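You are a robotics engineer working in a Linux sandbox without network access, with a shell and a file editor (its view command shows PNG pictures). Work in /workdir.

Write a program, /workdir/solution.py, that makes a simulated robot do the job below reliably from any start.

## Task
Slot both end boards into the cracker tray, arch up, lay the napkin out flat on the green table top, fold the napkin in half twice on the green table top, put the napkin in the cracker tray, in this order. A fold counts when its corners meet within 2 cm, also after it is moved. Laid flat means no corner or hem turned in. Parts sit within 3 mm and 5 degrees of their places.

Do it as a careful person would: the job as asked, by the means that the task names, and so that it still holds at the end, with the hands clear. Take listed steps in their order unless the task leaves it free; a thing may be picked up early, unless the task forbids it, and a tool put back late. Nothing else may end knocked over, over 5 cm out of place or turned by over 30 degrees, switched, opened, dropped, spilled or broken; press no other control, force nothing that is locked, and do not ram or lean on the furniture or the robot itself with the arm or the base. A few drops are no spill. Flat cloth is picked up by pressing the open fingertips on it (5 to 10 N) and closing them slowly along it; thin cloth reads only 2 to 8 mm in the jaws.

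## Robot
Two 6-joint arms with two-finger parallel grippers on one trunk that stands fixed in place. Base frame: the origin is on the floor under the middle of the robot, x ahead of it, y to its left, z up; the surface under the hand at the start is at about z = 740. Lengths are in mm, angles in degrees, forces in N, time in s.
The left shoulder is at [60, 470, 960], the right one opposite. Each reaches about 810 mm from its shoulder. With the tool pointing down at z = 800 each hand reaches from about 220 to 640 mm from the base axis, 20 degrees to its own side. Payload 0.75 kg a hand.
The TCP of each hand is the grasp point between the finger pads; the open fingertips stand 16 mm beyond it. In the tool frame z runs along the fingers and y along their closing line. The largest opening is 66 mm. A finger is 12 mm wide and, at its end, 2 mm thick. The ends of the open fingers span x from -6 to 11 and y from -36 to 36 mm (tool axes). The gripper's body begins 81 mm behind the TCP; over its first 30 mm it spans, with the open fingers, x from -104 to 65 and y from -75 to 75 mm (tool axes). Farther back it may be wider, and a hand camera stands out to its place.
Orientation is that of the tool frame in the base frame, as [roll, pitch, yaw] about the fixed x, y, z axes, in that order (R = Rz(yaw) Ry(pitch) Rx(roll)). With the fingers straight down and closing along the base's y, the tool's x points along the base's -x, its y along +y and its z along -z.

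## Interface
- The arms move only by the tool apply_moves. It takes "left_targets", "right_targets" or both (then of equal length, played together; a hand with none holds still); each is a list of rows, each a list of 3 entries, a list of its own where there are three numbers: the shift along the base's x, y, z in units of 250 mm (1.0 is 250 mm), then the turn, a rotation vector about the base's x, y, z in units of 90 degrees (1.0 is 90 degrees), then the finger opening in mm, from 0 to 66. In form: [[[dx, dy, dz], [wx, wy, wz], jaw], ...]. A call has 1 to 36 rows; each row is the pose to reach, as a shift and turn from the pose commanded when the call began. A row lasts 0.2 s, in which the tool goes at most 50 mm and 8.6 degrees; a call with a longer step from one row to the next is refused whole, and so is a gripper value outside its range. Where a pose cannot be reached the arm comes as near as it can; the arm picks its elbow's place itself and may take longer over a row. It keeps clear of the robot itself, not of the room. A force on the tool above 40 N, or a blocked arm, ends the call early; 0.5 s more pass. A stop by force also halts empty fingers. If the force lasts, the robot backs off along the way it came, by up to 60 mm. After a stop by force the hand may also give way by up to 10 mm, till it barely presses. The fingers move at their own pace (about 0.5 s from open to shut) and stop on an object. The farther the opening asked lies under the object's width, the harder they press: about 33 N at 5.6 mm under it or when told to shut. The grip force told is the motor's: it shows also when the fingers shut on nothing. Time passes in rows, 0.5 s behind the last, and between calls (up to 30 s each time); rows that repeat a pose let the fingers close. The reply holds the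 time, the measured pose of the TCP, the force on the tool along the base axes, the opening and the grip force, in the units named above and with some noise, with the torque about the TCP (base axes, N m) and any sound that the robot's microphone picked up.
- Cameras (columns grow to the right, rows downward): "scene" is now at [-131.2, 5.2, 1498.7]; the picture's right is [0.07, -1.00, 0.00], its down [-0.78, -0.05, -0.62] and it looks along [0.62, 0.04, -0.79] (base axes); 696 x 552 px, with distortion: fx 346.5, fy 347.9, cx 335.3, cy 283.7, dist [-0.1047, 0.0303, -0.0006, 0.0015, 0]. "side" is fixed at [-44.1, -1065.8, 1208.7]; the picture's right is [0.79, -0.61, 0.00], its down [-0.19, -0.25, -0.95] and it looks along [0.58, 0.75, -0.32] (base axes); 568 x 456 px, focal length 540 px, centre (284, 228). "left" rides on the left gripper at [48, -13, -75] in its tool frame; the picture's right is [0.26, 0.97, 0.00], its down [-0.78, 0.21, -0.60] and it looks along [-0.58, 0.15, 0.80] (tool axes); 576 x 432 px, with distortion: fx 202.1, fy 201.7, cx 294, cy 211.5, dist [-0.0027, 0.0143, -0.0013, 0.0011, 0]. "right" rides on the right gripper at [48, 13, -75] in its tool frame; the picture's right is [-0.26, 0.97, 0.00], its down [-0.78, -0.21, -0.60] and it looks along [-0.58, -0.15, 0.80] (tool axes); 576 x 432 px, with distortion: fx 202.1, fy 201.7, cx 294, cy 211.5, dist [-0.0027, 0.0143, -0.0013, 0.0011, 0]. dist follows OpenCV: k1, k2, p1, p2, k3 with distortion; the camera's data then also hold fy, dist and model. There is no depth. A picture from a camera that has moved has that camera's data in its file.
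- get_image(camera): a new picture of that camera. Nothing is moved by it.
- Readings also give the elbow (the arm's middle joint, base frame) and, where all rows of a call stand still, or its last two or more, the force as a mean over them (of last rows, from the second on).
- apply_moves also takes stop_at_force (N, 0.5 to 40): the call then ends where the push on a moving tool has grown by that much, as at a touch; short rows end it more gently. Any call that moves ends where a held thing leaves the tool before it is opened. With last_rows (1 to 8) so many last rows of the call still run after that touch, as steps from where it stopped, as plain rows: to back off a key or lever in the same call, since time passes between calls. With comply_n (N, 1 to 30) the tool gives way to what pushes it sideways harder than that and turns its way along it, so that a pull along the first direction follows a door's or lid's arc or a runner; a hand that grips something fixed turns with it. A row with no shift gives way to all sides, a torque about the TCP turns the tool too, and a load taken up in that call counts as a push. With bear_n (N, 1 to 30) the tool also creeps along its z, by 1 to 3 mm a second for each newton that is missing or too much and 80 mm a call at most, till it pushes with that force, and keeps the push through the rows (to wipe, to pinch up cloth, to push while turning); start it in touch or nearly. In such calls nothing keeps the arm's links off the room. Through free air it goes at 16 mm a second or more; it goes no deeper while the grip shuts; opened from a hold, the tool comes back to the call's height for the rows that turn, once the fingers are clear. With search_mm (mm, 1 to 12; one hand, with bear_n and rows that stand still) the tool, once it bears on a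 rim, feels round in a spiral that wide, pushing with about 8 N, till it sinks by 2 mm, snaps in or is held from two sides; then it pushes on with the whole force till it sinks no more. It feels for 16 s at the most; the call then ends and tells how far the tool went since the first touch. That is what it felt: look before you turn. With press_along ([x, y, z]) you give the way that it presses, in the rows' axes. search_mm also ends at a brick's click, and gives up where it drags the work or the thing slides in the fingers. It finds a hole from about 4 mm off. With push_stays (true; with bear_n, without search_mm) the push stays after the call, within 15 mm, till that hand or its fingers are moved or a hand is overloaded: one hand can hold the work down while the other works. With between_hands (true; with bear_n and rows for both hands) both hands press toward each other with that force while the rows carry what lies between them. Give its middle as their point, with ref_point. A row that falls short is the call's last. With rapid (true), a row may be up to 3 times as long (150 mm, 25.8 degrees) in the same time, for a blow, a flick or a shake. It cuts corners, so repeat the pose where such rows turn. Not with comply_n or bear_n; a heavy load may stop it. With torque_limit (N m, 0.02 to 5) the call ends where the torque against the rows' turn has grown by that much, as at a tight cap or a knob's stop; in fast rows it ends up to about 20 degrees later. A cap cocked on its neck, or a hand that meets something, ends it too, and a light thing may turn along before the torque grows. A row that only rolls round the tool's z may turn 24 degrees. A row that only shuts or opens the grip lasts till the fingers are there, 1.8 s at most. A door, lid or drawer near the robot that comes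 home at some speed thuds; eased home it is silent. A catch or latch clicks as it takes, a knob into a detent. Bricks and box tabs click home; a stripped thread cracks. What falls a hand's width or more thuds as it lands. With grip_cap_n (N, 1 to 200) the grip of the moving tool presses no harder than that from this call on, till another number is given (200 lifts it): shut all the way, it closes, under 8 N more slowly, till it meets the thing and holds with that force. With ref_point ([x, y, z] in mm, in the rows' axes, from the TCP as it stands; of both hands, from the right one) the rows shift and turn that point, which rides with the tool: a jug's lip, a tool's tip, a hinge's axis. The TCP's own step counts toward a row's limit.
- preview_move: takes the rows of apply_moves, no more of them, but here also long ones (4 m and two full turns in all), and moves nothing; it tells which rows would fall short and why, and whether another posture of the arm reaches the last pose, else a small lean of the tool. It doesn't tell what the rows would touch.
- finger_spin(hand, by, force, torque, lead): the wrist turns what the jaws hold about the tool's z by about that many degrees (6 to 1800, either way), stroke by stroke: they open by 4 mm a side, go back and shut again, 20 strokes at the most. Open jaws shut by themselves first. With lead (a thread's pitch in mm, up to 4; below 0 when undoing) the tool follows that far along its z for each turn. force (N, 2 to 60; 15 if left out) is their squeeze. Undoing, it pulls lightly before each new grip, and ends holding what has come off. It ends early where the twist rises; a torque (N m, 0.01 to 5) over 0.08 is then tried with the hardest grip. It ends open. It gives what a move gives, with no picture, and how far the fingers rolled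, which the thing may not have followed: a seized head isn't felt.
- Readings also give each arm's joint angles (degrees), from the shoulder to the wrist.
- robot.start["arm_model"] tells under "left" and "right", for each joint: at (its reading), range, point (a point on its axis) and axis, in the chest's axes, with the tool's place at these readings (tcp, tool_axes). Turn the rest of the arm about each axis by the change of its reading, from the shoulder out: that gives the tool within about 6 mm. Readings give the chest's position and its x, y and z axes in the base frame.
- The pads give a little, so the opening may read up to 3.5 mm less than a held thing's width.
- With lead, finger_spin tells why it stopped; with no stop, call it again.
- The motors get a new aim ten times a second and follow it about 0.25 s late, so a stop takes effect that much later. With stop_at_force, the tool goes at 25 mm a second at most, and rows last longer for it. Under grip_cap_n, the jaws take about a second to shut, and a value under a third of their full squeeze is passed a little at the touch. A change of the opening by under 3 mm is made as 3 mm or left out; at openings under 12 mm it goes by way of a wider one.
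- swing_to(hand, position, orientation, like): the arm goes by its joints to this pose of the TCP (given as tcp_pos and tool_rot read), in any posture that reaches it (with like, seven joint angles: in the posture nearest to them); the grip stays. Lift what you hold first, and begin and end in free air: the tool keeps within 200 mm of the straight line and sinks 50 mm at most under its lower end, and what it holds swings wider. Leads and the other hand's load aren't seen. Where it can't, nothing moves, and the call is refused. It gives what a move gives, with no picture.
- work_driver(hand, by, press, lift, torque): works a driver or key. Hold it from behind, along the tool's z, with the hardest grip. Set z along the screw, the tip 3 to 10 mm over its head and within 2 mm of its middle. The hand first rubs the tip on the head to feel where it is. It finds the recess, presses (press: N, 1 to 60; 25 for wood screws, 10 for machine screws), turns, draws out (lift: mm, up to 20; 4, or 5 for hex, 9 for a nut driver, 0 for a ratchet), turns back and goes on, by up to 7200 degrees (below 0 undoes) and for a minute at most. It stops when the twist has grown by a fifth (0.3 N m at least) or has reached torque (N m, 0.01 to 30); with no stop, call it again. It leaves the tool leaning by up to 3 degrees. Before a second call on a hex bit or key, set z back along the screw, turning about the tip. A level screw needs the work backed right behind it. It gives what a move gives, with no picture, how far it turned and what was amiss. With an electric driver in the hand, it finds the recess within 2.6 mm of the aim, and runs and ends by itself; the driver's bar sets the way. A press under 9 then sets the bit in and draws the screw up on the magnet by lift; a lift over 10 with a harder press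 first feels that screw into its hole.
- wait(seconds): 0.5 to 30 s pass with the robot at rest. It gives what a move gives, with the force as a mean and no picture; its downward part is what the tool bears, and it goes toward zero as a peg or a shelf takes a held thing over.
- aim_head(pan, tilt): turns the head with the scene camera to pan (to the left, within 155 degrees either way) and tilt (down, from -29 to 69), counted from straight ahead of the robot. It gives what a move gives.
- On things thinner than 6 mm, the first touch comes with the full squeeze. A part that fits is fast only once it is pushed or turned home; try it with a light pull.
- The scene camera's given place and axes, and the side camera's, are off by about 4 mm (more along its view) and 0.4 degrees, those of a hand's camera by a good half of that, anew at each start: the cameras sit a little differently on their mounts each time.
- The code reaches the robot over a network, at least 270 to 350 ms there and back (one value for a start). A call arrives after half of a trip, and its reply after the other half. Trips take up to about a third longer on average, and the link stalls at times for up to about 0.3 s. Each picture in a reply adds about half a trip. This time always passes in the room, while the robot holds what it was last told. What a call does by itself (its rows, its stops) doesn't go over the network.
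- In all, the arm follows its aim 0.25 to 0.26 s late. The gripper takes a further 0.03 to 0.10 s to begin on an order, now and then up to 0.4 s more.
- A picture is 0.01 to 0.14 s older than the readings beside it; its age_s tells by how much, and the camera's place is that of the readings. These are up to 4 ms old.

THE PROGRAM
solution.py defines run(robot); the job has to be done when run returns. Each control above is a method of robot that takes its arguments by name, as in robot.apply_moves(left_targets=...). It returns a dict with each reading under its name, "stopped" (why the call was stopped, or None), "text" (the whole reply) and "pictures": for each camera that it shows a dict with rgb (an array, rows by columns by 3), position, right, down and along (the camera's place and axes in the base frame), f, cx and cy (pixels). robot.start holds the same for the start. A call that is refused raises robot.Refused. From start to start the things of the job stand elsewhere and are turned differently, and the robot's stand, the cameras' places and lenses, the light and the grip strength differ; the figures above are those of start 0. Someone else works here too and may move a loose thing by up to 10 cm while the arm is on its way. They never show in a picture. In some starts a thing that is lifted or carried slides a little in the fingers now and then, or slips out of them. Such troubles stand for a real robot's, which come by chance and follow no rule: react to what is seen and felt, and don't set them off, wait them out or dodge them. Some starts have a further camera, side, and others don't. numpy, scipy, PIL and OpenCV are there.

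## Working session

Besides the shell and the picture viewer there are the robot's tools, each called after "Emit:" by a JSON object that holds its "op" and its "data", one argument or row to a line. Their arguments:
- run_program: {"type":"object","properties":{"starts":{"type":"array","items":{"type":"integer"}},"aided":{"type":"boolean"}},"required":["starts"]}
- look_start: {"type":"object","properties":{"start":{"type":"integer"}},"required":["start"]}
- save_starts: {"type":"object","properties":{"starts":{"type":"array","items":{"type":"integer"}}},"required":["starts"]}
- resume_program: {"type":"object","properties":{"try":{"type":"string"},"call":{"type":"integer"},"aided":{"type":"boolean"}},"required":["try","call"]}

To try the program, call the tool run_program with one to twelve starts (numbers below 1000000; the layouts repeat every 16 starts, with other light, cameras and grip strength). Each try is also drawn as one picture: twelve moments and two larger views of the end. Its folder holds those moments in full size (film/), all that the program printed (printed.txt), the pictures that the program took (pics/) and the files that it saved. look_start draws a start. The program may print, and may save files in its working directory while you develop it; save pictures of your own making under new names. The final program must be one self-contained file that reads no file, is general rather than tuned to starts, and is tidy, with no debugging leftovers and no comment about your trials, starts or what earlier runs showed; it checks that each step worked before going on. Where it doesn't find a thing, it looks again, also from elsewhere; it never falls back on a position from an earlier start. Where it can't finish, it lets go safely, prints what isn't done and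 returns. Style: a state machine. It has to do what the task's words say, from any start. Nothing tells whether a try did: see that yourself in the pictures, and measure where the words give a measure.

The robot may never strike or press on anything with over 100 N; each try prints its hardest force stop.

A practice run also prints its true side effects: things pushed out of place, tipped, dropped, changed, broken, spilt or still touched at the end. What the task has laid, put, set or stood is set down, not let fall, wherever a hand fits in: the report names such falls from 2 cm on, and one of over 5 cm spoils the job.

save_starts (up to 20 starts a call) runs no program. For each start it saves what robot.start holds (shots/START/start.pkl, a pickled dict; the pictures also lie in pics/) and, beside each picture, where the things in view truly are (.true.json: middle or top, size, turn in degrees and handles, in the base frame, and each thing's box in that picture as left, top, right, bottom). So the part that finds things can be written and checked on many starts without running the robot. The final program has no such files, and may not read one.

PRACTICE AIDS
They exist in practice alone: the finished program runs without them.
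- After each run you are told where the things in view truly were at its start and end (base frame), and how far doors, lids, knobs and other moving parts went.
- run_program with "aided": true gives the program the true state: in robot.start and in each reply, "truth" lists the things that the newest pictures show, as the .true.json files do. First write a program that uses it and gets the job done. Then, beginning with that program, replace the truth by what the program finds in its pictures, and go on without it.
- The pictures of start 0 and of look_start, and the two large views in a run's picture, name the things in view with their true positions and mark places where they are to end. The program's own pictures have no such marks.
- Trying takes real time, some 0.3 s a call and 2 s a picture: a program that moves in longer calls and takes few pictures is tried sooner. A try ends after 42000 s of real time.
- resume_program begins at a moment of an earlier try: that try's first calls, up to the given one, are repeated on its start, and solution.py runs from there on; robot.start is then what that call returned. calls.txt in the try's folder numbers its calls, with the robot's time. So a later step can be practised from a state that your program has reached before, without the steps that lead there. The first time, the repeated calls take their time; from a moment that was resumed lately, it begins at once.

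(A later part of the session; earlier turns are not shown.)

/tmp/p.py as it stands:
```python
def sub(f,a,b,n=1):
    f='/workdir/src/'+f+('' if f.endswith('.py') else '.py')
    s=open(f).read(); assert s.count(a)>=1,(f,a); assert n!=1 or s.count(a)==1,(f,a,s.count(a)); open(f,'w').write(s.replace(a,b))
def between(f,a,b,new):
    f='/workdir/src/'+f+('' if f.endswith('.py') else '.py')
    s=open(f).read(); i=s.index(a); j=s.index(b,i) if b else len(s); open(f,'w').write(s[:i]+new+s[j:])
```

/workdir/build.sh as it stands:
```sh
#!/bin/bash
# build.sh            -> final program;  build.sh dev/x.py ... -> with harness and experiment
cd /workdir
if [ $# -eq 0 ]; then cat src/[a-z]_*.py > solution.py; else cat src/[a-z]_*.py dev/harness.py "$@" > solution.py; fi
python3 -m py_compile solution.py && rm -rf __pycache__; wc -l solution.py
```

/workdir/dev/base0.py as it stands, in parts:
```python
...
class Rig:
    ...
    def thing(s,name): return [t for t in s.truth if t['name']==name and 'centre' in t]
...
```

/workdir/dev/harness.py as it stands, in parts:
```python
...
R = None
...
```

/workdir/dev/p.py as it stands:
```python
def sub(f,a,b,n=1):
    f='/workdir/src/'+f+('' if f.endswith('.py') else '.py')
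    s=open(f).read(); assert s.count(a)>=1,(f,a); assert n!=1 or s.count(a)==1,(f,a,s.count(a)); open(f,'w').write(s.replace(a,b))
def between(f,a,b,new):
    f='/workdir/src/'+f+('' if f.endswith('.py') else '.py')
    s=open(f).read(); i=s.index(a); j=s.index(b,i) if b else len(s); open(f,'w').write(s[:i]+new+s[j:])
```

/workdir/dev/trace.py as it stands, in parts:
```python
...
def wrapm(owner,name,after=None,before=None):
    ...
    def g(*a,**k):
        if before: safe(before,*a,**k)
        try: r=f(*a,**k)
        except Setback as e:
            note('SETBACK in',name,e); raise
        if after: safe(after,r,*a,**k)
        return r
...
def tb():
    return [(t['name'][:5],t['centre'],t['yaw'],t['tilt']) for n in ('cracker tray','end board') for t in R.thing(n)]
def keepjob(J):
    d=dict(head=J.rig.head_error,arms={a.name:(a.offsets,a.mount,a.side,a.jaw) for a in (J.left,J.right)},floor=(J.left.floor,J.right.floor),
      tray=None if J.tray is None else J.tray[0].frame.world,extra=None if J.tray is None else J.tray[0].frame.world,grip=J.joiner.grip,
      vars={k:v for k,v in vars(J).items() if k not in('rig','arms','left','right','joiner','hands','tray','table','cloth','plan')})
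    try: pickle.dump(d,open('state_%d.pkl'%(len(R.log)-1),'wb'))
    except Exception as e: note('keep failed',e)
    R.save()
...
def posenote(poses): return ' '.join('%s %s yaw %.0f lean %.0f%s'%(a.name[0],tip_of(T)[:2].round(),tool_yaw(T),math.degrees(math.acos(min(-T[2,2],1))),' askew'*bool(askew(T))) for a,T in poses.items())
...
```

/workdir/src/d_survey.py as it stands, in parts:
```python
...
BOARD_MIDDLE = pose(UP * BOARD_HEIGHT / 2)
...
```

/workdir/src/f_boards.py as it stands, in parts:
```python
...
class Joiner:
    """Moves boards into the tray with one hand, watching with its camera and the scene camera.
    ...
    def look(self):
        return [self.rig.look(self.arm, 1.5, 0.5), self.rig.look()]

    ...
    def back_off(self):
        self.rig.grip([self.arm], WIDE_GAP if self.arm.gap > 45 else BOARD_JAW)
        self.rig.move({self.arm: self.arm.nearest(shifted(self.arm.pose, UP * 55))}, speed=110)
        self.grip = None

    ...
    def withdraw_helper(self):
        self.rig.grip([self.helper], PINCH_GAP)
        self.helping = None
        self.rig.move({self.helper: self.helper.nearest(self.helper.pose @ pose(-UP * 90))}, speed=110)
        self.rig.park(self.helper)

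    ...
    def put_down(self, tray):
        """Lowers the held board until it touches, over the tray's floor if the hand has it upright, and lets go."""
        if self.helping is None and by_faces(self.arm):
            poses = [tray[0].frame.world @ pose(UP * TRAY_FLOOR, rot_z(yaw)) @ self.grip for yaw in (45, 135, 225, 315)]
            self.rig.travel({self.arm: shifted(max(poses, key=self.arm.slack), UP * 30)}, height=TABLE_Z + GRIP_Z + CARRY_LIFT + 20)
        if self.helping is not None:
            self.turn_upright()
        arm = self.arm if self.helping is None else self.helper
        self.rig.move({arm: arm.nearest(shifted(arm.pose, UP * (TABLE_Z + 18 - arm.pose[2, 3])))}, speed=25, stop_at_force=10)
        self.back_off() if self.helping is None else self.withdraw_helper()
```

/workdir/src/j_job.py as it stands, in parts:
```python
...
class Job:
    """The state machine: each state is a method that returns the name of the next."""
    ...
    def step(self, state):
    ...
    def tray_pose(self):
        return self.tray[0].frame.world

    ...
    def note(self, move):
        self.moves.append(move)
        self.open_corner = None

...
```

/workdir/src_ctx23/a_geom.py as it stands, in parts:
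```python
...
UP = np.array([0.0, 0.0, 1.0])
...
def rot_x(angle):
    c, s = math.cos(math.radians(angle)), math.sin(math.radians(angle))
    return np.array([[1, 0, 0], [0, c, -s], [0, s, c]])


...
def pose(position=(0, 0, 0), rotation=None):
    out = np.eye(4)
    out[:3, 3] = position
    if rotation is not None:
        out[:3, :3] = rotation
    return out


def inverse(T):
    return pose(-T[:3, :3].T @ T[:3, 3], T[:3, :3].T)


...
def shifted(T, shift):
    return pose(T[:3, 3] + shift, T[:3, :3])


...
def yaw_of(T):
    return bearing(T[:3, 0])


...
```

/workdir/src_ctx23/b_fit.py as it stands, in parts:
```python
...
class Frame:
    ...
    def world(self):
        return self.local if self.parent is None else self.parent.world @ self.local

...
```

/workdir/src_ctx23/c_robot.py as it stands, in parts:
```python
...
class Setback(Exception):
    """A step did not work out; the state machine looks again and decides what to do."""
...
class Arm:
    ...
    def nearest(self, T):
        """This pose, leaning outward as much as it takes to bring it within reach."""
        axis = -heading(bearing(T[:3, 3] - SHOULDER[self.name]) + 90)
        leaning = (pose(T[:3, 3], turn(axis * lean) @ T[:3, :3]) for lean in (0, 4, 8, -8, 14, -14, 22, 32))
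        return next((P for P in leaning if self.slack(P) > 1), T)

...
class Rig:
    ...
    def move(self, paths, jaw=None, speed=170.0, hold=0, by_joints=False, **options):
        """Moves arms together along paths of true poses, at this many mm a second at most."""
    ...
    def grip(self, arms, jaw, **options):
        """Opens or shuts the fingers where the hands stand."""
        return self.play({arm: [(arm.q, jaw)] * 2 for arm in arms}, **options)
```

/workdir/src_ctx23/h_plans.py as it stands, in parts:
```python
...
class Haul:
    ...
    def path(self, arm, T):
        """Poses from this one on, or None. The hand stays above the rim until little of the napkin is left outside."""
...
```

```bash
cd /workdir; python3 - <<'E'
import sys; sys.path.insert(0,'dev')
from p import *
sub('f_boards',"        self.back_off() if self.helping is None else self.withdraw_helper()","        if self.helping is None:\n            self.back_off()\n        else:\n            self.withdraw_helper()")
E
cat >> dev/trace.py <<'E'
def bnote(T): 
    M=T@BOARD_MIDDLE; return '%s yaw %.0f tilt %.0f'%(M[:3,3].round(),yaw_of(M),math.degrees(math.acos(np.clip(M[2,2],-1,1))))
wrapm(globals(),'spot_board',lambda r,*a:note('spot',r and bnote(r[0]),tb()))
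wrapm(Joiner,'locate',lambda r,J,*a:note('located',bnote(r),tb()))
wrapm(Joiner,'close_on',lambda r,J,*a:note('closed gap',J.arm.gap,J.grip[:3,3],tb()),before=lambda J,b,o,g,*a:note('close on',posenote({J.arm:b[0].frame.world@g}),g[:3,3]))
wrapm(Joiner,'pass_on',lambda r,J:(note('passed',J.helper.gap,J.helper.force,J.arm.force),J.rig.look()))
wrapm(Joiner,'turn_upright',lambda r,J:note('upright',bnote(r),J.helper.gap))
wrapm(globals(),'plan_picking',lambda r,a,b,o,m:m==1.0 and note('plan_picking',r is not None))
E
cat > dev/e51.py <<'E'
TRAYS={0:(418,-350),1:(449,-191),2:(420,-344),3:(424,-257),4:(351,-256),5:(412,-325),6:(352,-332),7:(462,-347),8:(374,-252),9:(362,-301),10:(358,-330),11:(400,-270),12:(409,-299),13:(363,-240),14:(420,-298),15:(360,-174)}
# layout: (which lift, height, shift toward -y of board (mm), roll deg)
DROPS={0:(1,84,0,10),2:(2,84,-20,0),3:(1,50,20,0),4:(2,50,25,15),5:(1,84,-45,0),6:(2,'tray',0,0),7:(1,84,25,-10),8:(2,84,60,0),9:(1,'tray',0,0)}
CAP=1500
def experiment(R):
    c=R.thing('cracker tray')[0]['centre']; lay=min(TRAYS,key=lambda k:math.dist(TRAYS[k],c[:2])); note('layout',lay,DROPS.get(lay))
    J=Job(R); state='orient'; seq=''; n=[0]; old=Joiner.lift
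    def lift(Jo):
        old(Jo); n[0]+=1; d=DROPS.get(lay)
        if d and n[0]==d[0]:
            a=Jo.arm; B=a.pose@inverse(Jo.grip)
            if d[1]=='tray': T=pose(J.tray_pose[:3,3]+[30,0,0]); T=shifted(a.pose,np.r_[(T[:3,3]-B[:3,3])[:2],0])
            else:
                sg=np.sign(B[0,1]); T=shifted(B@pose(rotation=rot_x(d[3]))@Jo.grip,B[:3,1]*sg*d[2]+UP*(d[1]-84))
            Jo.rig.move({a:a.nearest(T)},speed=80,hold=1); Jo.rig.grip([a],25); Jo.rig.grip([a],0)
            raise Setback('dev drop')
    Joiner.lift=lift
    while state not in('done','spread'):
        if time.time()-R.t0>CAP: seq+='$'; break
        seq+={'fetch_board':'b','seat_board':'s','orient':'','count_boards':'?'}.get(state,state[0])
        state=J.step(state)
    J.rig.look(); note('END',tb()); keepjob(J); print(); print(seq,J.seated)
E
./build.sh dev/trace.py dev/e51.py
```

```text
3015 solution.py
```

Emit:
{"op": "run_program", "data": {
  "starts": [33,60,95,64,66,67,68,53,70,71,72,57],
  "aided": true
}}

```text
start 33: the program ran to its end; ended at 156 s after 90 calls; force stops 0; side effects: none; picture: runs/091_start33/film.png
truly, at the start (base frame, mm): cracker tray middle [449.0, -191.0, 761.0], turned -166.0 degrees; end board middle [701.0, -272.0, 775.0], turned -118.0 degrees; end board middle [740.0, -292.0, 775.0], turned -118.0 degrees; napkin middle [422.0, 370.0, 758.0], its own corners [[381.0, 408.0, 741.0], [324.0, 338.0, 741.0], [523.0, 322.0, 741.0], [490.0, 478.0, 741.0]], 28% lying open; green table top top [645.0, 40.0, 740.0], turned -90.0 degrees; cracker tray top [449.0, -191.0, 748.0], turned -166.0 degrees; pineapple pulp bundle middle [415.0, -740.0, 763.0], turned -90.0 degrees; small saucer middle [415.0, -740.0, 748.0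], turned -90.0 degrees; juice glass middle [395.0, -855.0, 765.0], turned -90.0 degrees; wooden piston middle [450.0, -635.0, 763.0], turned -90.0 degrees; perforated sleeve middle [585.0, -665.0, 775.0], turned -90.0 degrees; juice pan middle [569.0, -815.0, 753.0], turned -90.0 degrees
truly, at the end (base frame, mm): cracker tray middle [448.0, -191.0, 761.0], turned -167.0 degrees; end board middle [422.0, -78.0, 777.0], turned -167.0 degrees; end board middle [474.0, -304.0, 777.0], turned 13.0 degrees; napkin middle [422.0, 370.0, 758.0], its own corners [[381.0, 408.0, 741.0], [324.0, 338.0, 741.0], [523.0, 322.0, 741.0], [490.0, 478.0, 741.0]], 28% lying open; green table top top [645.0, 40.0, 740.0], turned -90.0 degrees; cracker tray top [448.0, -191.0, 748.0], turned -167.0 degrees; board rack middle [713.0, -277.0, 749.0], turned -124.0 degrees; wooden piston middle [450.0, -635.0, 763.0], turned -90.0 degrees; perforated sleeve middle [585.0, -665.0, 775.0], turned -90.0 degrees
orient; fetch board; seat board; fetch board; seat board; setback: Setback('the board did not go into its slot')
count boards; seat board; 
bsbs?s [1, -1]
calls 90 sim 156 real 172

start 60: the program ran to its end; ended at 124 s after 69 calls; force stops 0; side effects: none; picture: runs/091_start60/film.png
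truly, at the start (base frame, mm): cracker tray middle [409.0, -299.0, 761.0], turned -98.0 degrees; end board middle [644.0, -271.0, 775.0], turned -124.0 degrees; end board middle [681.0, -296.0, 775.0], turned -124.0 degrees; napkin middle [437.0, 291.0, 757.0], its own corners [[389.0, 340.0, 740.0], [327.0, 268.0, 742.0], [538.0, 235.0, 741.0], [494.0, 418.0, 741.0]], 33% lying open; green table top top [595.0, 40.0, 740.0], turned -90.0 degrees; cracker tray top [409.0, -299.0, 748.0], turned -98.0 degrees; pineapple pulp bundle middle [365.0, -740.0, 763.0], turned -90.0 degrees; small saucer middle [365.0, -740.0, 748.0], turned -90.0 degrees; wooden piston middle [400.0, -635.0, 763.0], turned -90.0 degrees; juice glass middle [345.0, -855.0, 765.0], turned -90.0 degrees; perforated sleeve middle [535.0, -665.0, 775.0], turned -90.0 degrees; juice pan middle [519.0, -815.0, 753.0], turned -90.0 degrees; leaflet middle [761.0, 108.0, 873.0], turned -102.0 degrees; press frame middle [472.0, -1040.0, 858.0], turned -90.0 degrees
truly, at the end (base frame, mm): cracker tray middle [410.0, -297.0, 761.0], turned -99.0 degrees; end board middle [296.0, -278.0, 777.0], turned -99.0 degrees; end board middle [526.0, -314.0, 777.0], turned -99.0 degrees; napkin middle [437.0, 291.0, 757.0], its own corners [[389.0, 340.0, 740.0], [327.0, 268.0, 742.0], [538.0, 235.0, 741.0], [494.0, 418.0, 741.0]], 33% lying open; green table top top [595.0, 40.0, 740.0], turned -90.0 degrees; cracker tray top [410.0, -297.0, 748.0], turned -99.0 degrees; board rack middle [661.0, -283.0, 749.0], turned -123.0 degrees; wooden piston middle [400.0, -635.0, 763.0], turned -90.0 degrees; perforated sleeve middle [535.0, -665.0, 775.0], turned -90.0 degrees
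orient; fetch board; seat board; fetch board; seat board; 
bsbs [1, -1]
calls 69 sim 123 real 130

start 95: the program ran to its end; ended at 120 s after 71 calls; force stops 0; side effects: none; picture: runs/091_start95/film.png
truly, at the start (base frame, mm): cracker tray middle [360.0, -174.0, 761.0], turned -93.0 degrees; end board middle [586.0, -141.0, 775.0], turned -76.0 degrees; end board middle [628.0, -130.0, 775.0], turned -76.0 degrees; napkin middle [422.0, 405.0, 757.0], its own corners [[385.0, 452.0, 741.0], [315.0, 373.0, 741.0], [524.0, 367.0, 741.0], [532.0, 508.0, 745.0]], 30% lying open; green table top top [545.0, 90.0, 740.0], turned -90.0 degrees; cracker tray top [360.0, -174.0, 748.0], turned -93.0 degrees; pineapple pulp bundle middle [315.0, -690.0, 763.0], turned -90.0 degrees; small saucer middle [315.0, -690.0, 748.0], turned -90.0 degrees; wooden piston middle [350.0, -585.0, 763.0], turned -90.0 degrees; perforated sleeve middle [485.0, -615.0, 775.0], turned -90.0 degrees; juice glass middle [295.0, -805.0, 765.0], turned -90.0 degrees; juice pan middle [469.0, -765.0, 753.0], turned -90.0 degrees; press frame middle [422.0, -990.0, 858.0], turned -90.0 degrees
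truly, at the end (base frame, mm): cracker tray middle [359.0, -175.0, 761.0], turned -93.0 degrees; end board middle [244.0, -169.0, 777.0], turned 87.0 degrees; end board middle [476.0, -180.0, 777.0], turned -93.0 degrees; napkin middle [422.0, 405.0, 757.0], its own corners [[385.0, 452.0, 741.0], [315.0, 373.0, 741.0], [524.0, 367.0, 741.0], [532.0, 508.0, 745.0]], 30% lying open; green table top top [545.0, 90.0, 740.0], turned -90.0 degrees; cracker tray top [359.0, -175.0, 748.0], turned -93.0 degrees; board rack middle [586.0, -142.0, 749.0], turned -89.0 degrees; wooden piston middle [350.0, -585.0, 763.0], turned -90.0 degrees; leaflet middle [789.0, 90.0, 873.0], turned -90.0 degrees; perforated sleeve middle [485.0, -615.0, 775.0], turned -90.0 degrees
orient; fetch board; seat board; fetch board; seat board; 
bsbs [1, -1]
calls 71 sim 120 real 130

start 64: the program ran to its end; ended at 160 s after 90 calls; force stops 0; side effects: none; picture: runs/091_start64/film.png
truly, at the start (base frame, mm): cracker tray middle [418.0, -350.0, 761.0], turned -8.0 degrees; end board middle [612.0, -293.0, 775.0], turned -100.0 degrees; end board middle [655.0, -301.0, 775.0], turned -100.0 degrees; napkin middle [425.0, 376.0, 759.0], its own corners [[376.0, 390.0, 740.0], [350.0, 308.0, 741.0], [526.0, 376.0, 741.0], [437.0, 501.0, 741.0]], 28% lying open; green table top top [595.0, 40.0, 740.0], turned -90.0 degrees; cracker tray top [418.0, -350.0, 748.0], turned -8.0 degrees
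truly, at the end (base frame, mm): cracker tray middle [415.0, -349.0, 761.0], turned -8.0 degrees; end board middle [398.0, -464.0, 777.0], turned -8.0 degrees; end board middle [430.0, -235.0, 777.0], turned -8.0 degrees; napkin middle [425.0, 376.0, 759.0], its own corners [[376.0, 390.0, 740.0], [350.0, 308.0, 741.0], [526.0, 376.0, 741.0], [437.0, 501.0, 741.0]], 28% lying open; green table top top [595.0, 40.0, 740.0], turned -90.0 degrees; cracker tray top [415.0, -349.0, 748.0], turned -8.0 degrees; board rack middle [631.0, -297.0, 749.0], turned -100.0 degrees; wooden piston middle [400.0, -635.0, 763.0], turned -90.0 degrees; perforated sleeve middle [535.0, -665.0, 775.0], turned -90.0 degrees
orient; fetch board; setback: Setback('dev drop')
count boards; find board; seat board; fetch board; seat board; 
b?fsbs [1, -1]
calls 90 sim 159 real 162

start 66: the program ran to its end; ended at 192 s after 136 calls; force stops 0; side effects: none; picture: runs/091_start66/film.png
truly, at the start (base frame, mm): cracker tray middle [420.0, -344.0, 761.0], turned 176.0 degrees; end board middle [635.0, -310.0, 775.0], turned -120.0 degrees; end board middle [673.0, -332.0, 775.0], turned -120.0 degrees; napkin middle [454.0, 333.0, 758.0], its own corners [[426.0, 385.0, 741.0], [341.0, 343.0, 741.0], [533.0, 252.0, 741.0], [528.0, 413.0, 743.0]], 29% lying open; green table top top [595.0, 40.0, 740.0], turned -90.0 degrees; cracker tray top [420.0, -344.0, 748.0], turned 176.0 degrees; pineapple pulp bundle middle [365.0, -740.0, 763.0], turned -90.0 degrees; small saucer middle [365.0, -740.0, 748.0], turned -90.0 degrees; juice glass middle [345.0, -855.0, 765.0], turned -90.0 degrees; wooden piston middle [400.0, -635.0, 763.0], turned -90.0 degrees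; perforated sleeve middle [535.0, -665.0, 775.0], turned -90.0 degrees; juice pan middle [519.0, -815.0, 753.0], turned -90.0 degrees; press frame middle [472.0, -1040.0, 858.0], turned -90.0 degrees
truly, at the end (base frame, mm): cracker tray middle [419.0, -344.0, 761.0], turned 176.0 degrees; end board middle [411.0, -460.0, 777.0], turned -4.0 degrees; end board middle [656.0, -336.0, 787.0], turned -121.0 degrees; napkin middle [454.0, 333.0, 758.0], its own corners [[426.0, 385.0, 741.0], [341.0, 343.0, 741.0], [533.0, 252.0, 741.0], [528.0, 413.0, 743.0]], 29% lying open; green table top top [595.0, 40.0, 740.0], turned -90.0 degrees; cracker tray top [419.0, -344.0, 748.0], turned 176.0 degrees; wooden piston middle [400.0, -635.0, 763.0], turned -90.0 degrees; pineapple pulp bundle middle [365.0, -740.0, 763.0], turned -90.0 degrees; small saucer middle [365.0, -740.0, 748.0], turned -90.0 degrees; perforated sleeve middle [535.0, -665.0, 775.0], turned -90.0 degrees
orient; fetch board; seat board; fetch board; setback: Setback('dev drop')
count boards; find board; setback: Setback("a pose is out of the right arm's reach")
count boards; find board; setback: Setback("a pose is out of the right arm's reach")
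count boards; find board; setback: Setback("a pose is out of the right arm's reach")
count boards; find board; setback: Setback("a pose is out of the right arm's reach")
count boards; find board; setback: Setback("a pose is out of the right arm's reach")
count boards; find board; setback: Setback("a pose is out of the right arm's reach")
count boards; find board; setback: Setback("a pose is out of the right arm's reach")
count boards; find board; setback: Setback("a pose is out of the right arm's reach")
count boards; find board; setback: Setback("a pose is out of the right arm's reach")
count boards; find board; setback: Setback("a pose is out of the right arm's reach")
count boards; find board; setback: Setback("a pose is out of the right arm's reach")
count boards; find board; setback: Setback("a pose is out of the right arm's reach")
count boards; give up; 
bsb?f?f?f?f?f?f?f?f?f?f?f?f?fg [1]
calls 136 sim 190 real 198

start 67: the program ran to its end; ended at 152 s after 110 calls; force stops 0; side effects: none; picture: runs/091_start67/film.png
truly, at the start (base frame, mm): cracker tray middle [424.0, -257.0, 761.0], turned -95.0 degrees; end board middle [646.0, -157.0, 775.0], turned -86.0 degrees; end board middle [690.0, -154.0, 775.0], turned -86.0 degrees; napkin middle [503.0, 404.0, 756.0], its own corners [[455.0, 439.0, 740.0], [428.0, 331.0, 741.0], [617.0, 362.0, 741.0], [581.0, 530.0, 741.0]], 32% lying open; green table top top [595.0, 90.0, 740.0], turned -90.0 degrees; cracker tray top [424.0, -257.0, 748.0], turned -95.0 degrees; pineapple pulp bundle middle [365.0, -690.0, 763.0], turned -90.0 degrees; small saucer middle [365.0, -690.0, 748.0], turned -90.0 degrees; juice glass middle [345.0, -805.0, 765.0], turned -90.0 degrees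; wooden piston middle [400.0, -585.0, 763.0], turned -90.0 degrees; perforated sleeve middle [535.0, -615.0, 775.0], turned -90.0 degrees; juice pan middle [519.0, -765.0, 753.0], turned -90.0 degrees; press frame middle [472.0, -990.0, 858.0], turned -90.0 degrees
truly, at the end (base frame, mm): cracker tray middle [424.0, -257.0, 761.0], turned -95.0 degrees; end board middle [641.0, -157.0, 787.0], turned -101.0 degrees; end board middle [660.0, -161.0, 775.0], turned -100.0 degrees; napkin middle [503.0, 404.0, 756.0], its own corners [[455.0, 439.0, 740.0], [428.0, 331.0, 741.0], [617.0, 362.0, 741.0], [581.0, 530.0, 741.0]], 32% lying open; green table top top [595.0, 90.0, 740.0], turned -90.0 degrees; cracker tray top [424.0, -257.0, 748.0], turned -95.0 degrees; wooden piston middle [400.0, -585.0, 763.0], turned -90.0 degrees; pineapple pulp bundle middle [365.0, -690.0, 763.0], turned -90.0 degrees; small saucer middle [365.0, -690.0, 748.0], turned -90.0 degrees; perforated sleeve middle [535.0, -615.0, 775.0], turned -90.0 degrees; juice glass middle [345.0, -805.0, 765.0], turned -90.0 degrees
orient; fetch board; setback: Setback('dev drop')
count boards; find board; setback: Setback("a pose is out of the right arm's reach")
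count boards; find board; setback: Setback("a pose is out of the right arm's reach")
count boards; find board; setback: Setback("a pose is out of the right arm's reach")
count boards; find board; setback: Setback("a pose is out of the right arm's reach")
count boards; find board; setback: Setback("a pose is out of the right arm's reach")
count boards; find board; setback: Setback("a pose is out of the right arm's reach")
count boards; find board; setback: Setback("a pose is out of the right arm's reach")
count boards; find board; setback: Setback("a pose is out of the right arm's reach")
count boards; find board; setback: Setback("a pose is out of the right arm's reach")
count boards; find board; setback: Setback("a pose is out of the right arm's reach")
count boards; find board; setback: Setback("a pose is out of the right arm's reach")
count boards; find board; setback: Setback("a pose is out of the right arm's reach")
count boards; give up; 
b?f?f?f?f?f?f?f?f?f?f?f?f?fg []
calls 110 sim 151 real 153

start 68: the program ran to its end; ended at 158 s after 106 calls; force stops 0; side effects: none; picture: runs/091_start68/film.png
truly, at the start (base frame, mm): cracker tray middle [351.0, -256.0, 761.0], turned -86.0 degrees; end board middle [565.0, -134.0, 775.0], turned -111.0 degrees; end board middle [606.0, -149.0, 775.0], turned -111.0 degrees; napkin middle [397.0, 352.0, 759.0], its own corners [[378.0, 427.0, 741.0], [302.0, 354.0, 741.0], [480.0, 277.0, 741.0], [510.0, 408.0, 741.0]], 26% lying open; green table top top [545.0, 90.0, 740.0], turned -90.0 degrees; cracker tray top [351.0, -256.0, 748.0], turned -86.0 degrees; pineapple pulp bundle middle [315.0, -690.0, 763.0], turned -90.0 degrees; small saucer middle [315.0, -690.0, 748.0], turned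 -90.0 degrees; wooden piston middle [350.0, -585.0, 763.0], turned -90.0 degrees; perforated sleeve middle [485.0, -615.0, 775.0], turned -90.0 degrees; juice glass middle [295.0, -805.0, 765.0], turned -90.0 degrees; juice pan middle [469.0, -765.0, 753.0], turned -90.0 degrees; press frame middle [422.0, -990.0, 858.0], turned -90.0 degrees
truly, at the end (base frame, mm): cracker tray middle [351.0, -256.0, 761.0], turned -86.0 degrees; end board middle [557.0, -154.0, 775.0], turned -110.0 degrees; end board middle [606.0, -149.0, 775.0], turned -110.0 degrees; napkin middle [397.0, 352.0, 759.0], its own corners [[378.0, 427.0, 741.0], [302.0, 354.0, 741.0], [480.0, 277.0, 741.0], [510.0, 408.0, 741.0]], 26% lying open; green table top top [545.0, 90.0, 740.0], turned -90.0 degrees; cracker tray top [351.0, -256.0, 748.0], turned -86.0 degrees; wooden piston middle [350.0, -585.0, 763.0], turned -90.0 degrees; pineapple pulp bundle middle [315.0, -690.0, 763.0], turned -90.0 degrees; small saucer middle [315.0, -690.0, 748.0], turned -90.0 degrees; perforated sleeve middle [485.0, -615.0, 775.0], turned -90.0 degrees; juice glass middle [295.0, -805.0, 765.0], turned -90.0 degrees
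orient; fetch board; setback: Setback('the board slipped from the fingers')
count boards; find board; setback: Setback("a pose is out of the right arm's reach")
count boards; find board; setback: Setback("a pose is out of the right arm's reach")
count boards; find board; setback: Setback("a pose is out of the right arm's reach")
count boards; find board; setback: Setback("a pose is out of the right arm's reach")
count boards; find board; setback: Setback("a pose is out of the right arm's reach")
count boards; find board; setback: Setback("a pose is out of the right arm's reach")
count boards; find board; setback: Setback("a pose is out of the right arm's reach")
count boards; find board; setback: Setback("a pose is out of the right arm's reach")
count boards; find board; setback: Setback("a pose is out of the right arm's reach")
count boards; find board; setback: Setback("a pose is out of the right arm's reach")
count boards; find board; setback: Setback("a pose is out of the right arm's reach")
count boards; find board; setback: Setback("a pose is out of the right arm's reach")
count boards; give up; 
b?f?f?f?f?f?f?f?f?f?f?f?f?fg []
calls 106 sim 156 real 161

start 53: the program ran to its end; ended at 164 s after 90 calls; force stops 0; side effects: none; picture: runs/091_start53/film.png
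truly, at the start (base frame, mm): cracker tray middle [412.0, -325.0, 761.0], turned -97.0 degrees; end board middle [634.0, -233.0, 775.0], turned -101.0 degrees; end board middle [677.0, -242.0, 775.0], turned -101.0 degrees; napkin middle [461.0, 363.0, 758.0], its own corners [[439.0, 423.0, 741.0], [358.0, 369.0, 744.0], [551.0, 301.0, 741.0], [537.0, 446.0, 741.0]], 24% lying open; green table top top [595.0, 40.0, 740.0], turned -90.0 degrees; cracker tray top [412.0, -325.0, 748.0], turned -97.0 degrees; board rack middle [656.0, -237.0, 749.0], turned -101.0 degrees; leaflet middle [747.0, 118.0, 873.0], turned -87.0 degrees
truly, at the end (base frame, mm): cracker tray middle [411.0, -322.0, 761.0], turned -97.0 degrees; end board middle [296.0, -307.0, 777.0], turned -97.0 degrees; end board middle [526.0, -336.0, 777.0], turned -97.0 degrees; napkin middle [461.0, 363.0, 758.0], its own corners [[439.0, 423.0, 741.0], [358.0, 369.0, 744.0], [551.0, 301.0, 741.0], [537.0, 446.0, 741.0]], 24% lying open; green table top top [595.0, 40.0, 740.0], turned -90.0 degrees; cracker tray top [411.0, -322.0, 748.0], turned -97.0 degrees; board rack middle [655.0, -238.0, 749.0], turned -100.0 degrees; perforated sleeve middle [535.0, -665.0, 775.0], turned -90.0 degrees; wooden piston middle [400.0, -635.0, 763.0], turned -90.0 degrees; pineapple pulp bundle middle [365.0, -740.0, 763.0], turned -90.0 degrees; small saucer middle [365.0, -740.0, 748.0], turned -90.0 degrees
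orient; fetch board; setback: Setback('dev drop')
count boards; find board; seat board; fetch board; seat board; 
b?fsbs [1, -1]
calls 90 sim 163 real 163

start 70: the program ran to its end; ended at 178 s after 106 calls; force stops 0; side effects: none; picture: runs/091_start70/film.png
truly, at the start (base frame, mm): cracker tray middle [352.0, -332.0, 761.0], turned -84.0 degrees; end board middle [595.0, -253.0, 775.0], turned -81.0 degrees; end board middle [638.0, -246.0, 775.0], turned -81.0 degrees; napkin middle [344.0, 309.0, 760.0], its own corners [[311.0, 363.0, 741.0], [245.0, 282.0, 742.0], [453.0, 275.0, 741.0], [368.0, 401.0, 743.0]], 25% lying open; green table top top [545.0, 90.0, 740.0], turned -90.0 degrees; cracker tray top [352.0, -332.0, 748.0], turned -84.0 degrees; pineapple pulp bundle middle [315.0, -690.0, 763.0], turned -90.0 degrees; small saucer middle [315.0, -690.0, 748.0], turned -90.0 degrees; juice glass middle [295.0, -805.0, 765.0], turned -90.0 degrees; wooden piston middle [350.0, -585.0, 763.0], turned -90.0 degrees; perforated sleeve middle [485.0, -615.0, 775.0], turned -90.0 degrees; juice pan middle [469.0, -765.0, 753.0], turned -90.0 degrees; press frame middle [422.0, -990.0, 858.0], turned -90.0 degrees
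truly, at the end (base frame, mm): cracker tray middle [351.0, -330.0, 761.0], turned -85.0 degrees; end board middle [235.0, -341.0, 777.0], turned -84.0 degrees; end board middle [466.0, -319.0, 777.0], turned -85.0 degrees; napkin middle [344.0, 309.0, 760.0], its own corners [[311.0, 363.0, 741.0], [245.0, 282.0, 742.0], [453.0, 275.0, 741.0], [368.0, 401.0, 743.0]], 25% lying open; green table top top [545.0, 90.0, 740.0], turned -90.0 degrees; cracker tray top [351.0, -330.0, 748.0], turned -85.0 degrees; board rack middle [619.0, -249.0, 749.0], turned -81.0 degrees; perforated sleeve middle [485.0, -615.0, 775.0], turned -90.0 degrees; wooden piston middle [350.0, -585.0, 763.0], turned -90.0 degrees; pineapple pulp bundle middle [315.0, -690.0, 763.0], turned -90.0 degrees; small saucer middle [315.0, -690.0, 748.0], turned -90.0 degrees
orient; fetch board; seat board; setback: Setback('the board did not go into its slot')
count boards; setback: Setback('dev drop')
count boards; find board; seat board; fetch board; seat board; 
bs??fsbs [1, -1]
calls 106 sim 178 real 179

start 71: the program ran to its end; ended at 241 s after 131 calls; force stops 0; side effects: none; picture: runs/091_start71/film.png
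truly, at the start (base frame, mm): cracker tray middle [462.0, -347.0, 761.0], turned 92.0 degrees; end board middle [663.0, -233.0, 775.0], turned -81.0 degrees; end board middle [706.0, -226.0, 775.0], turned -81.0 degrees; napkin middle [449.0, 323.0, 758.0], its own corners [[412.0, 355.0, 741.0], [344.0, 309.0, 742.0], [527.0, 256.0, 741.0], [544.0, 413.0, 741.0]], 28% lying open; green table top top [645.0, 40.0, 740.0], turned -90.0 degrees; cracker tray top [462.0, -347.0, 748.0], turned 92.0 degrees; pineapple pulp bundle middle [415.0, -740.0, 763.0], turned -90.0 degrees; small saucer middle [415.0, -740.0, 748.0], turned -90.0 degrees; juice glass middle [395.0, -855.0, 765.0], turned -90.0 degrees; wooden piston middle [450.0, -635.0, 763.0], turned -90.0 degrees; perforated sleeve middle [585.0, -665.0, 775.0], turned -90.0 degrees; juice pan middle [569.0, -815.0, 753.0], turned -90.0 degrees
truly, at the end (base frame, mm): cracker tray middle [462.0, -345.0, 761.0], turned 92.0 degrees; end board middle [346.0, -348.0, 777.0], turned -88.0 degrees; end board middle [578.0, -340.0, 777.0], turned -88.0 degrees; napkin middle [449.0, 323.0, 758.0], its own corners [[412.0, 355.0, 741.0], [344.0, 309.0, 742.0], [527.0, 256.0, 741.0], [544.0, 413.0, 741.0]], 28% lying open; green table top top [645.0, 40.0, 740.0], turned -90.0 degrees; cracker tray top [462.0, -345.0, 748.0], turned 92.0 degrees; board rack middle [668.0, -236.0, 749.0], turned -100.0 degrees; perforated sleeve middle [585.0, -665.0, 775.0], turned -90.0 degrees; wooden piston middle [450.0, -635.0, 763.0], turned -90.0 degrees; pineapple pulp bundle middle [415.0, -740.0, 763.0], turned -90.0 degrees; small saucer middle [415.0, -740.0, 748.0], turned -90.0 degrees
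orient; fetch board; setback: Setback('dev drop')
count boards; find board; pass board; take back; seat board; fetch board; seat board; setback: Setback('the board did not go into its slot')
count boards; seat board; 
b?fptsbs?s [1, -1]
calls 131 sim 241 real 238

start 72: the program ran to its end; ended at 361 s after 179 calls; force stops 0; side effects: none; picture: runs/091_start72/film.png
truly, at the start (base frame, mm): cracker tray middle [374.0, -252.0, 761.0], turned -87.0 degrees; end board middle [619.0, -223.0, 775.0], turned -91.0 degrees; end board middle [663.0, -223.0, 775.0], turned -91.0 degrees; napkin middle [383.0, 425.0, 758.0], its own corners [[342.0, 457.0, 741.0], [292.0, 379.0, 748.0], [485.0, 420.0, 741.0], [444.0, 556.0, 741.0]], 27% lying open; green table top top [545.0, 90.0, 740.0], turned -90.0 degrees; cracker tray top [374.0, -252.0, 748.0], turned -87.0 degrees; pineapple pulp bundle middle [315.0, -690.0, 763.0], turned -90.0 degrees; small saucer middle [315.0, -690.0, 748.0], turned -90.0 degrees; juice glass middle [295.0, -805.0, 765.0], turned -90.0 degrees; wooden piston middle [350.0, -585.0, 763.0], turned -90.0 degrees; perforated sleeve middle [485.0, -615.0, 775.0], turned -90.0 degrees; juice pan middle [469.0, -765.0, 753.0], turned -90.0 degrees; press frame middle [422.0, -990.0, 858.0], turned -90.0 degrees
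truly, at the end (base frame, mm): cracker tray middle [374.0, -250.0, 761.0], turned -87.0 degrees; end board middle [259.0, -256.0, 777.0], turned -87.0 degrees; end board middle [746.0, -231.0, 745.0], turned -89.0 degrees; napkin middle [383.0, 425.0, 758.0], its own corners [[342.0, 457.0, 741.0], [292.0, 379.0, 748.0], [485.0, 420.0, 741.0], [444.0, 556.0, 741.0]], 27% lying open; green table top top [545.0, 90.0, 740.0], turned -90.0 degrees; cracker tray top [374.0, -250.0, 748.0], turned -87.0 degrees; wooden piston middle [350.0, -585.0, 763.0], turned -90.0 degrees; pineapple pulp bundle middle [315.0, -690.0, 763.0], turned -90.0 degrees; small saucer middle [315.0, -690.0, 748.0], turned -90.0 degrees; perforated sleeve middle [485.0, -615.0, 775.0], turned -90.0 degrees; juice glass middle [295.0, -805.0, 765.0], turned -90.0 degrees
orient; fetch board; seat board; fetch board; setback: Setback('dev drop')
count boards; find board; setback: Setback('the fallen board is out of reach')
count boards; find board; setback: Setback('the fallen board is out of reach')
count boards; find board; setback: Setback('the fallen board is out of reach')
count boards; find board; setback: Setback('the fallen board is out of reach')
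count boards; find board; setback: Setback('the fallen board is out of reach')
count boards; find board; setback: Setback('the fallen board is out of reach')
count boards; find board; setback: Setback('the fallen board is out of reach')
count boards; find board; setback: Setback('the fallen board is out of reach')
count boards; find board; setback: Setback('the fallen board is out of reach')
count boards; find board; setback: Setback('the fallen board is out of reach')
count boards; find board; setback: Setback('the fallen board is out of reach')
count boards; find board; setback: Setback('the fallen board is out of reach')
count boards; give up; 
bsb?f?f?f?f?f?f?f?f?f?f?f?f?fg [1]
calls 179 sim 360 real 311

start 57: the program ran to its end; ended at 164 s after 94 calls; force stops 0; side effects: none; picture: runs/091_start57/film.png
truly, at the start (base frame, mm): cracker tray middle [362.0, -301.0, 761.0], turned -89.0 degrees; end board middle [583.0, -216.0, 775.0], turned -77.0 degrees; end board middle [626.0, -206.0, 775.0], turned -77.0 degrees; napkin middle [403.0, 327.0, 756.0], its own corners [[345.0, 357.0, 740.0], [303.0, 263.0, 741.0], [500.0, 318.0, 741.0], [441.0, 462.0, 741.0]], 33% lying open; green table top top [545.0, 40.0, 740.0], turned -90.0 degrees; cracker tray top [362.0, -301.0, 748.0], turned -89.0 degrees; pineapple pulp bundle middle [315.0, -740.0, 763.0], turned -90.0 degrees; small saucer middle [315.0, -740.0, 748.0], turned -90.0 degrees; wooden piston middle [350.0, -635.0, 763.0], turned -90.0 degrees; juice glass middle [295.0, -855.0, 765.0], turned -90.0 degrees; perforated sleeve middle [485.0, -665.0, 775.0], turned -90.0 degrees; juice pan middle [469.0, -815.0, 753.0], turned -90.0 degrees; press frame middle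 [422.0, -1040.0, 858.0], turned -90.0 degrees
truly, at the end (base frame, mm): cracker tray middle [361.0, -297.0, 761.0], turned -89.0 degrees; end board middle [244.0, -298.0, 777.0], turned -89.0 degrees; end board middle [477.0, -295.0, 777.0], turned -89.0 degrees; napkin middle [403.0, 327.0, 756.0], its own corners [[345.0, 357.0, 740.0], [303.0, 263.0, 741.0], [500.0, 318.0, 741.0], [441.0, 462.0, 741.0]], 33% lying open; green table top top [545.0, 40.0, 740.0], turned -90.0 degrees; cracker tray top [361.0, -297.0, 748.0], turned -89.0 degrees; board rack middle [607.0, -210.0, 749.0], turned -77.0 degrees; perforated sleeve middle [485.0, -665.0, 775.0], turned -90.0 degrees; wooden piston middle [350.0, -635.0, 763.0], turned -90.0 degrees
orient; fetch board; setback: Setback('dev drop')
count boards; find board; seat board; fetch board; seat board; 
b?fsbs [1, -1]
calls 94 sim 163 real 165
```

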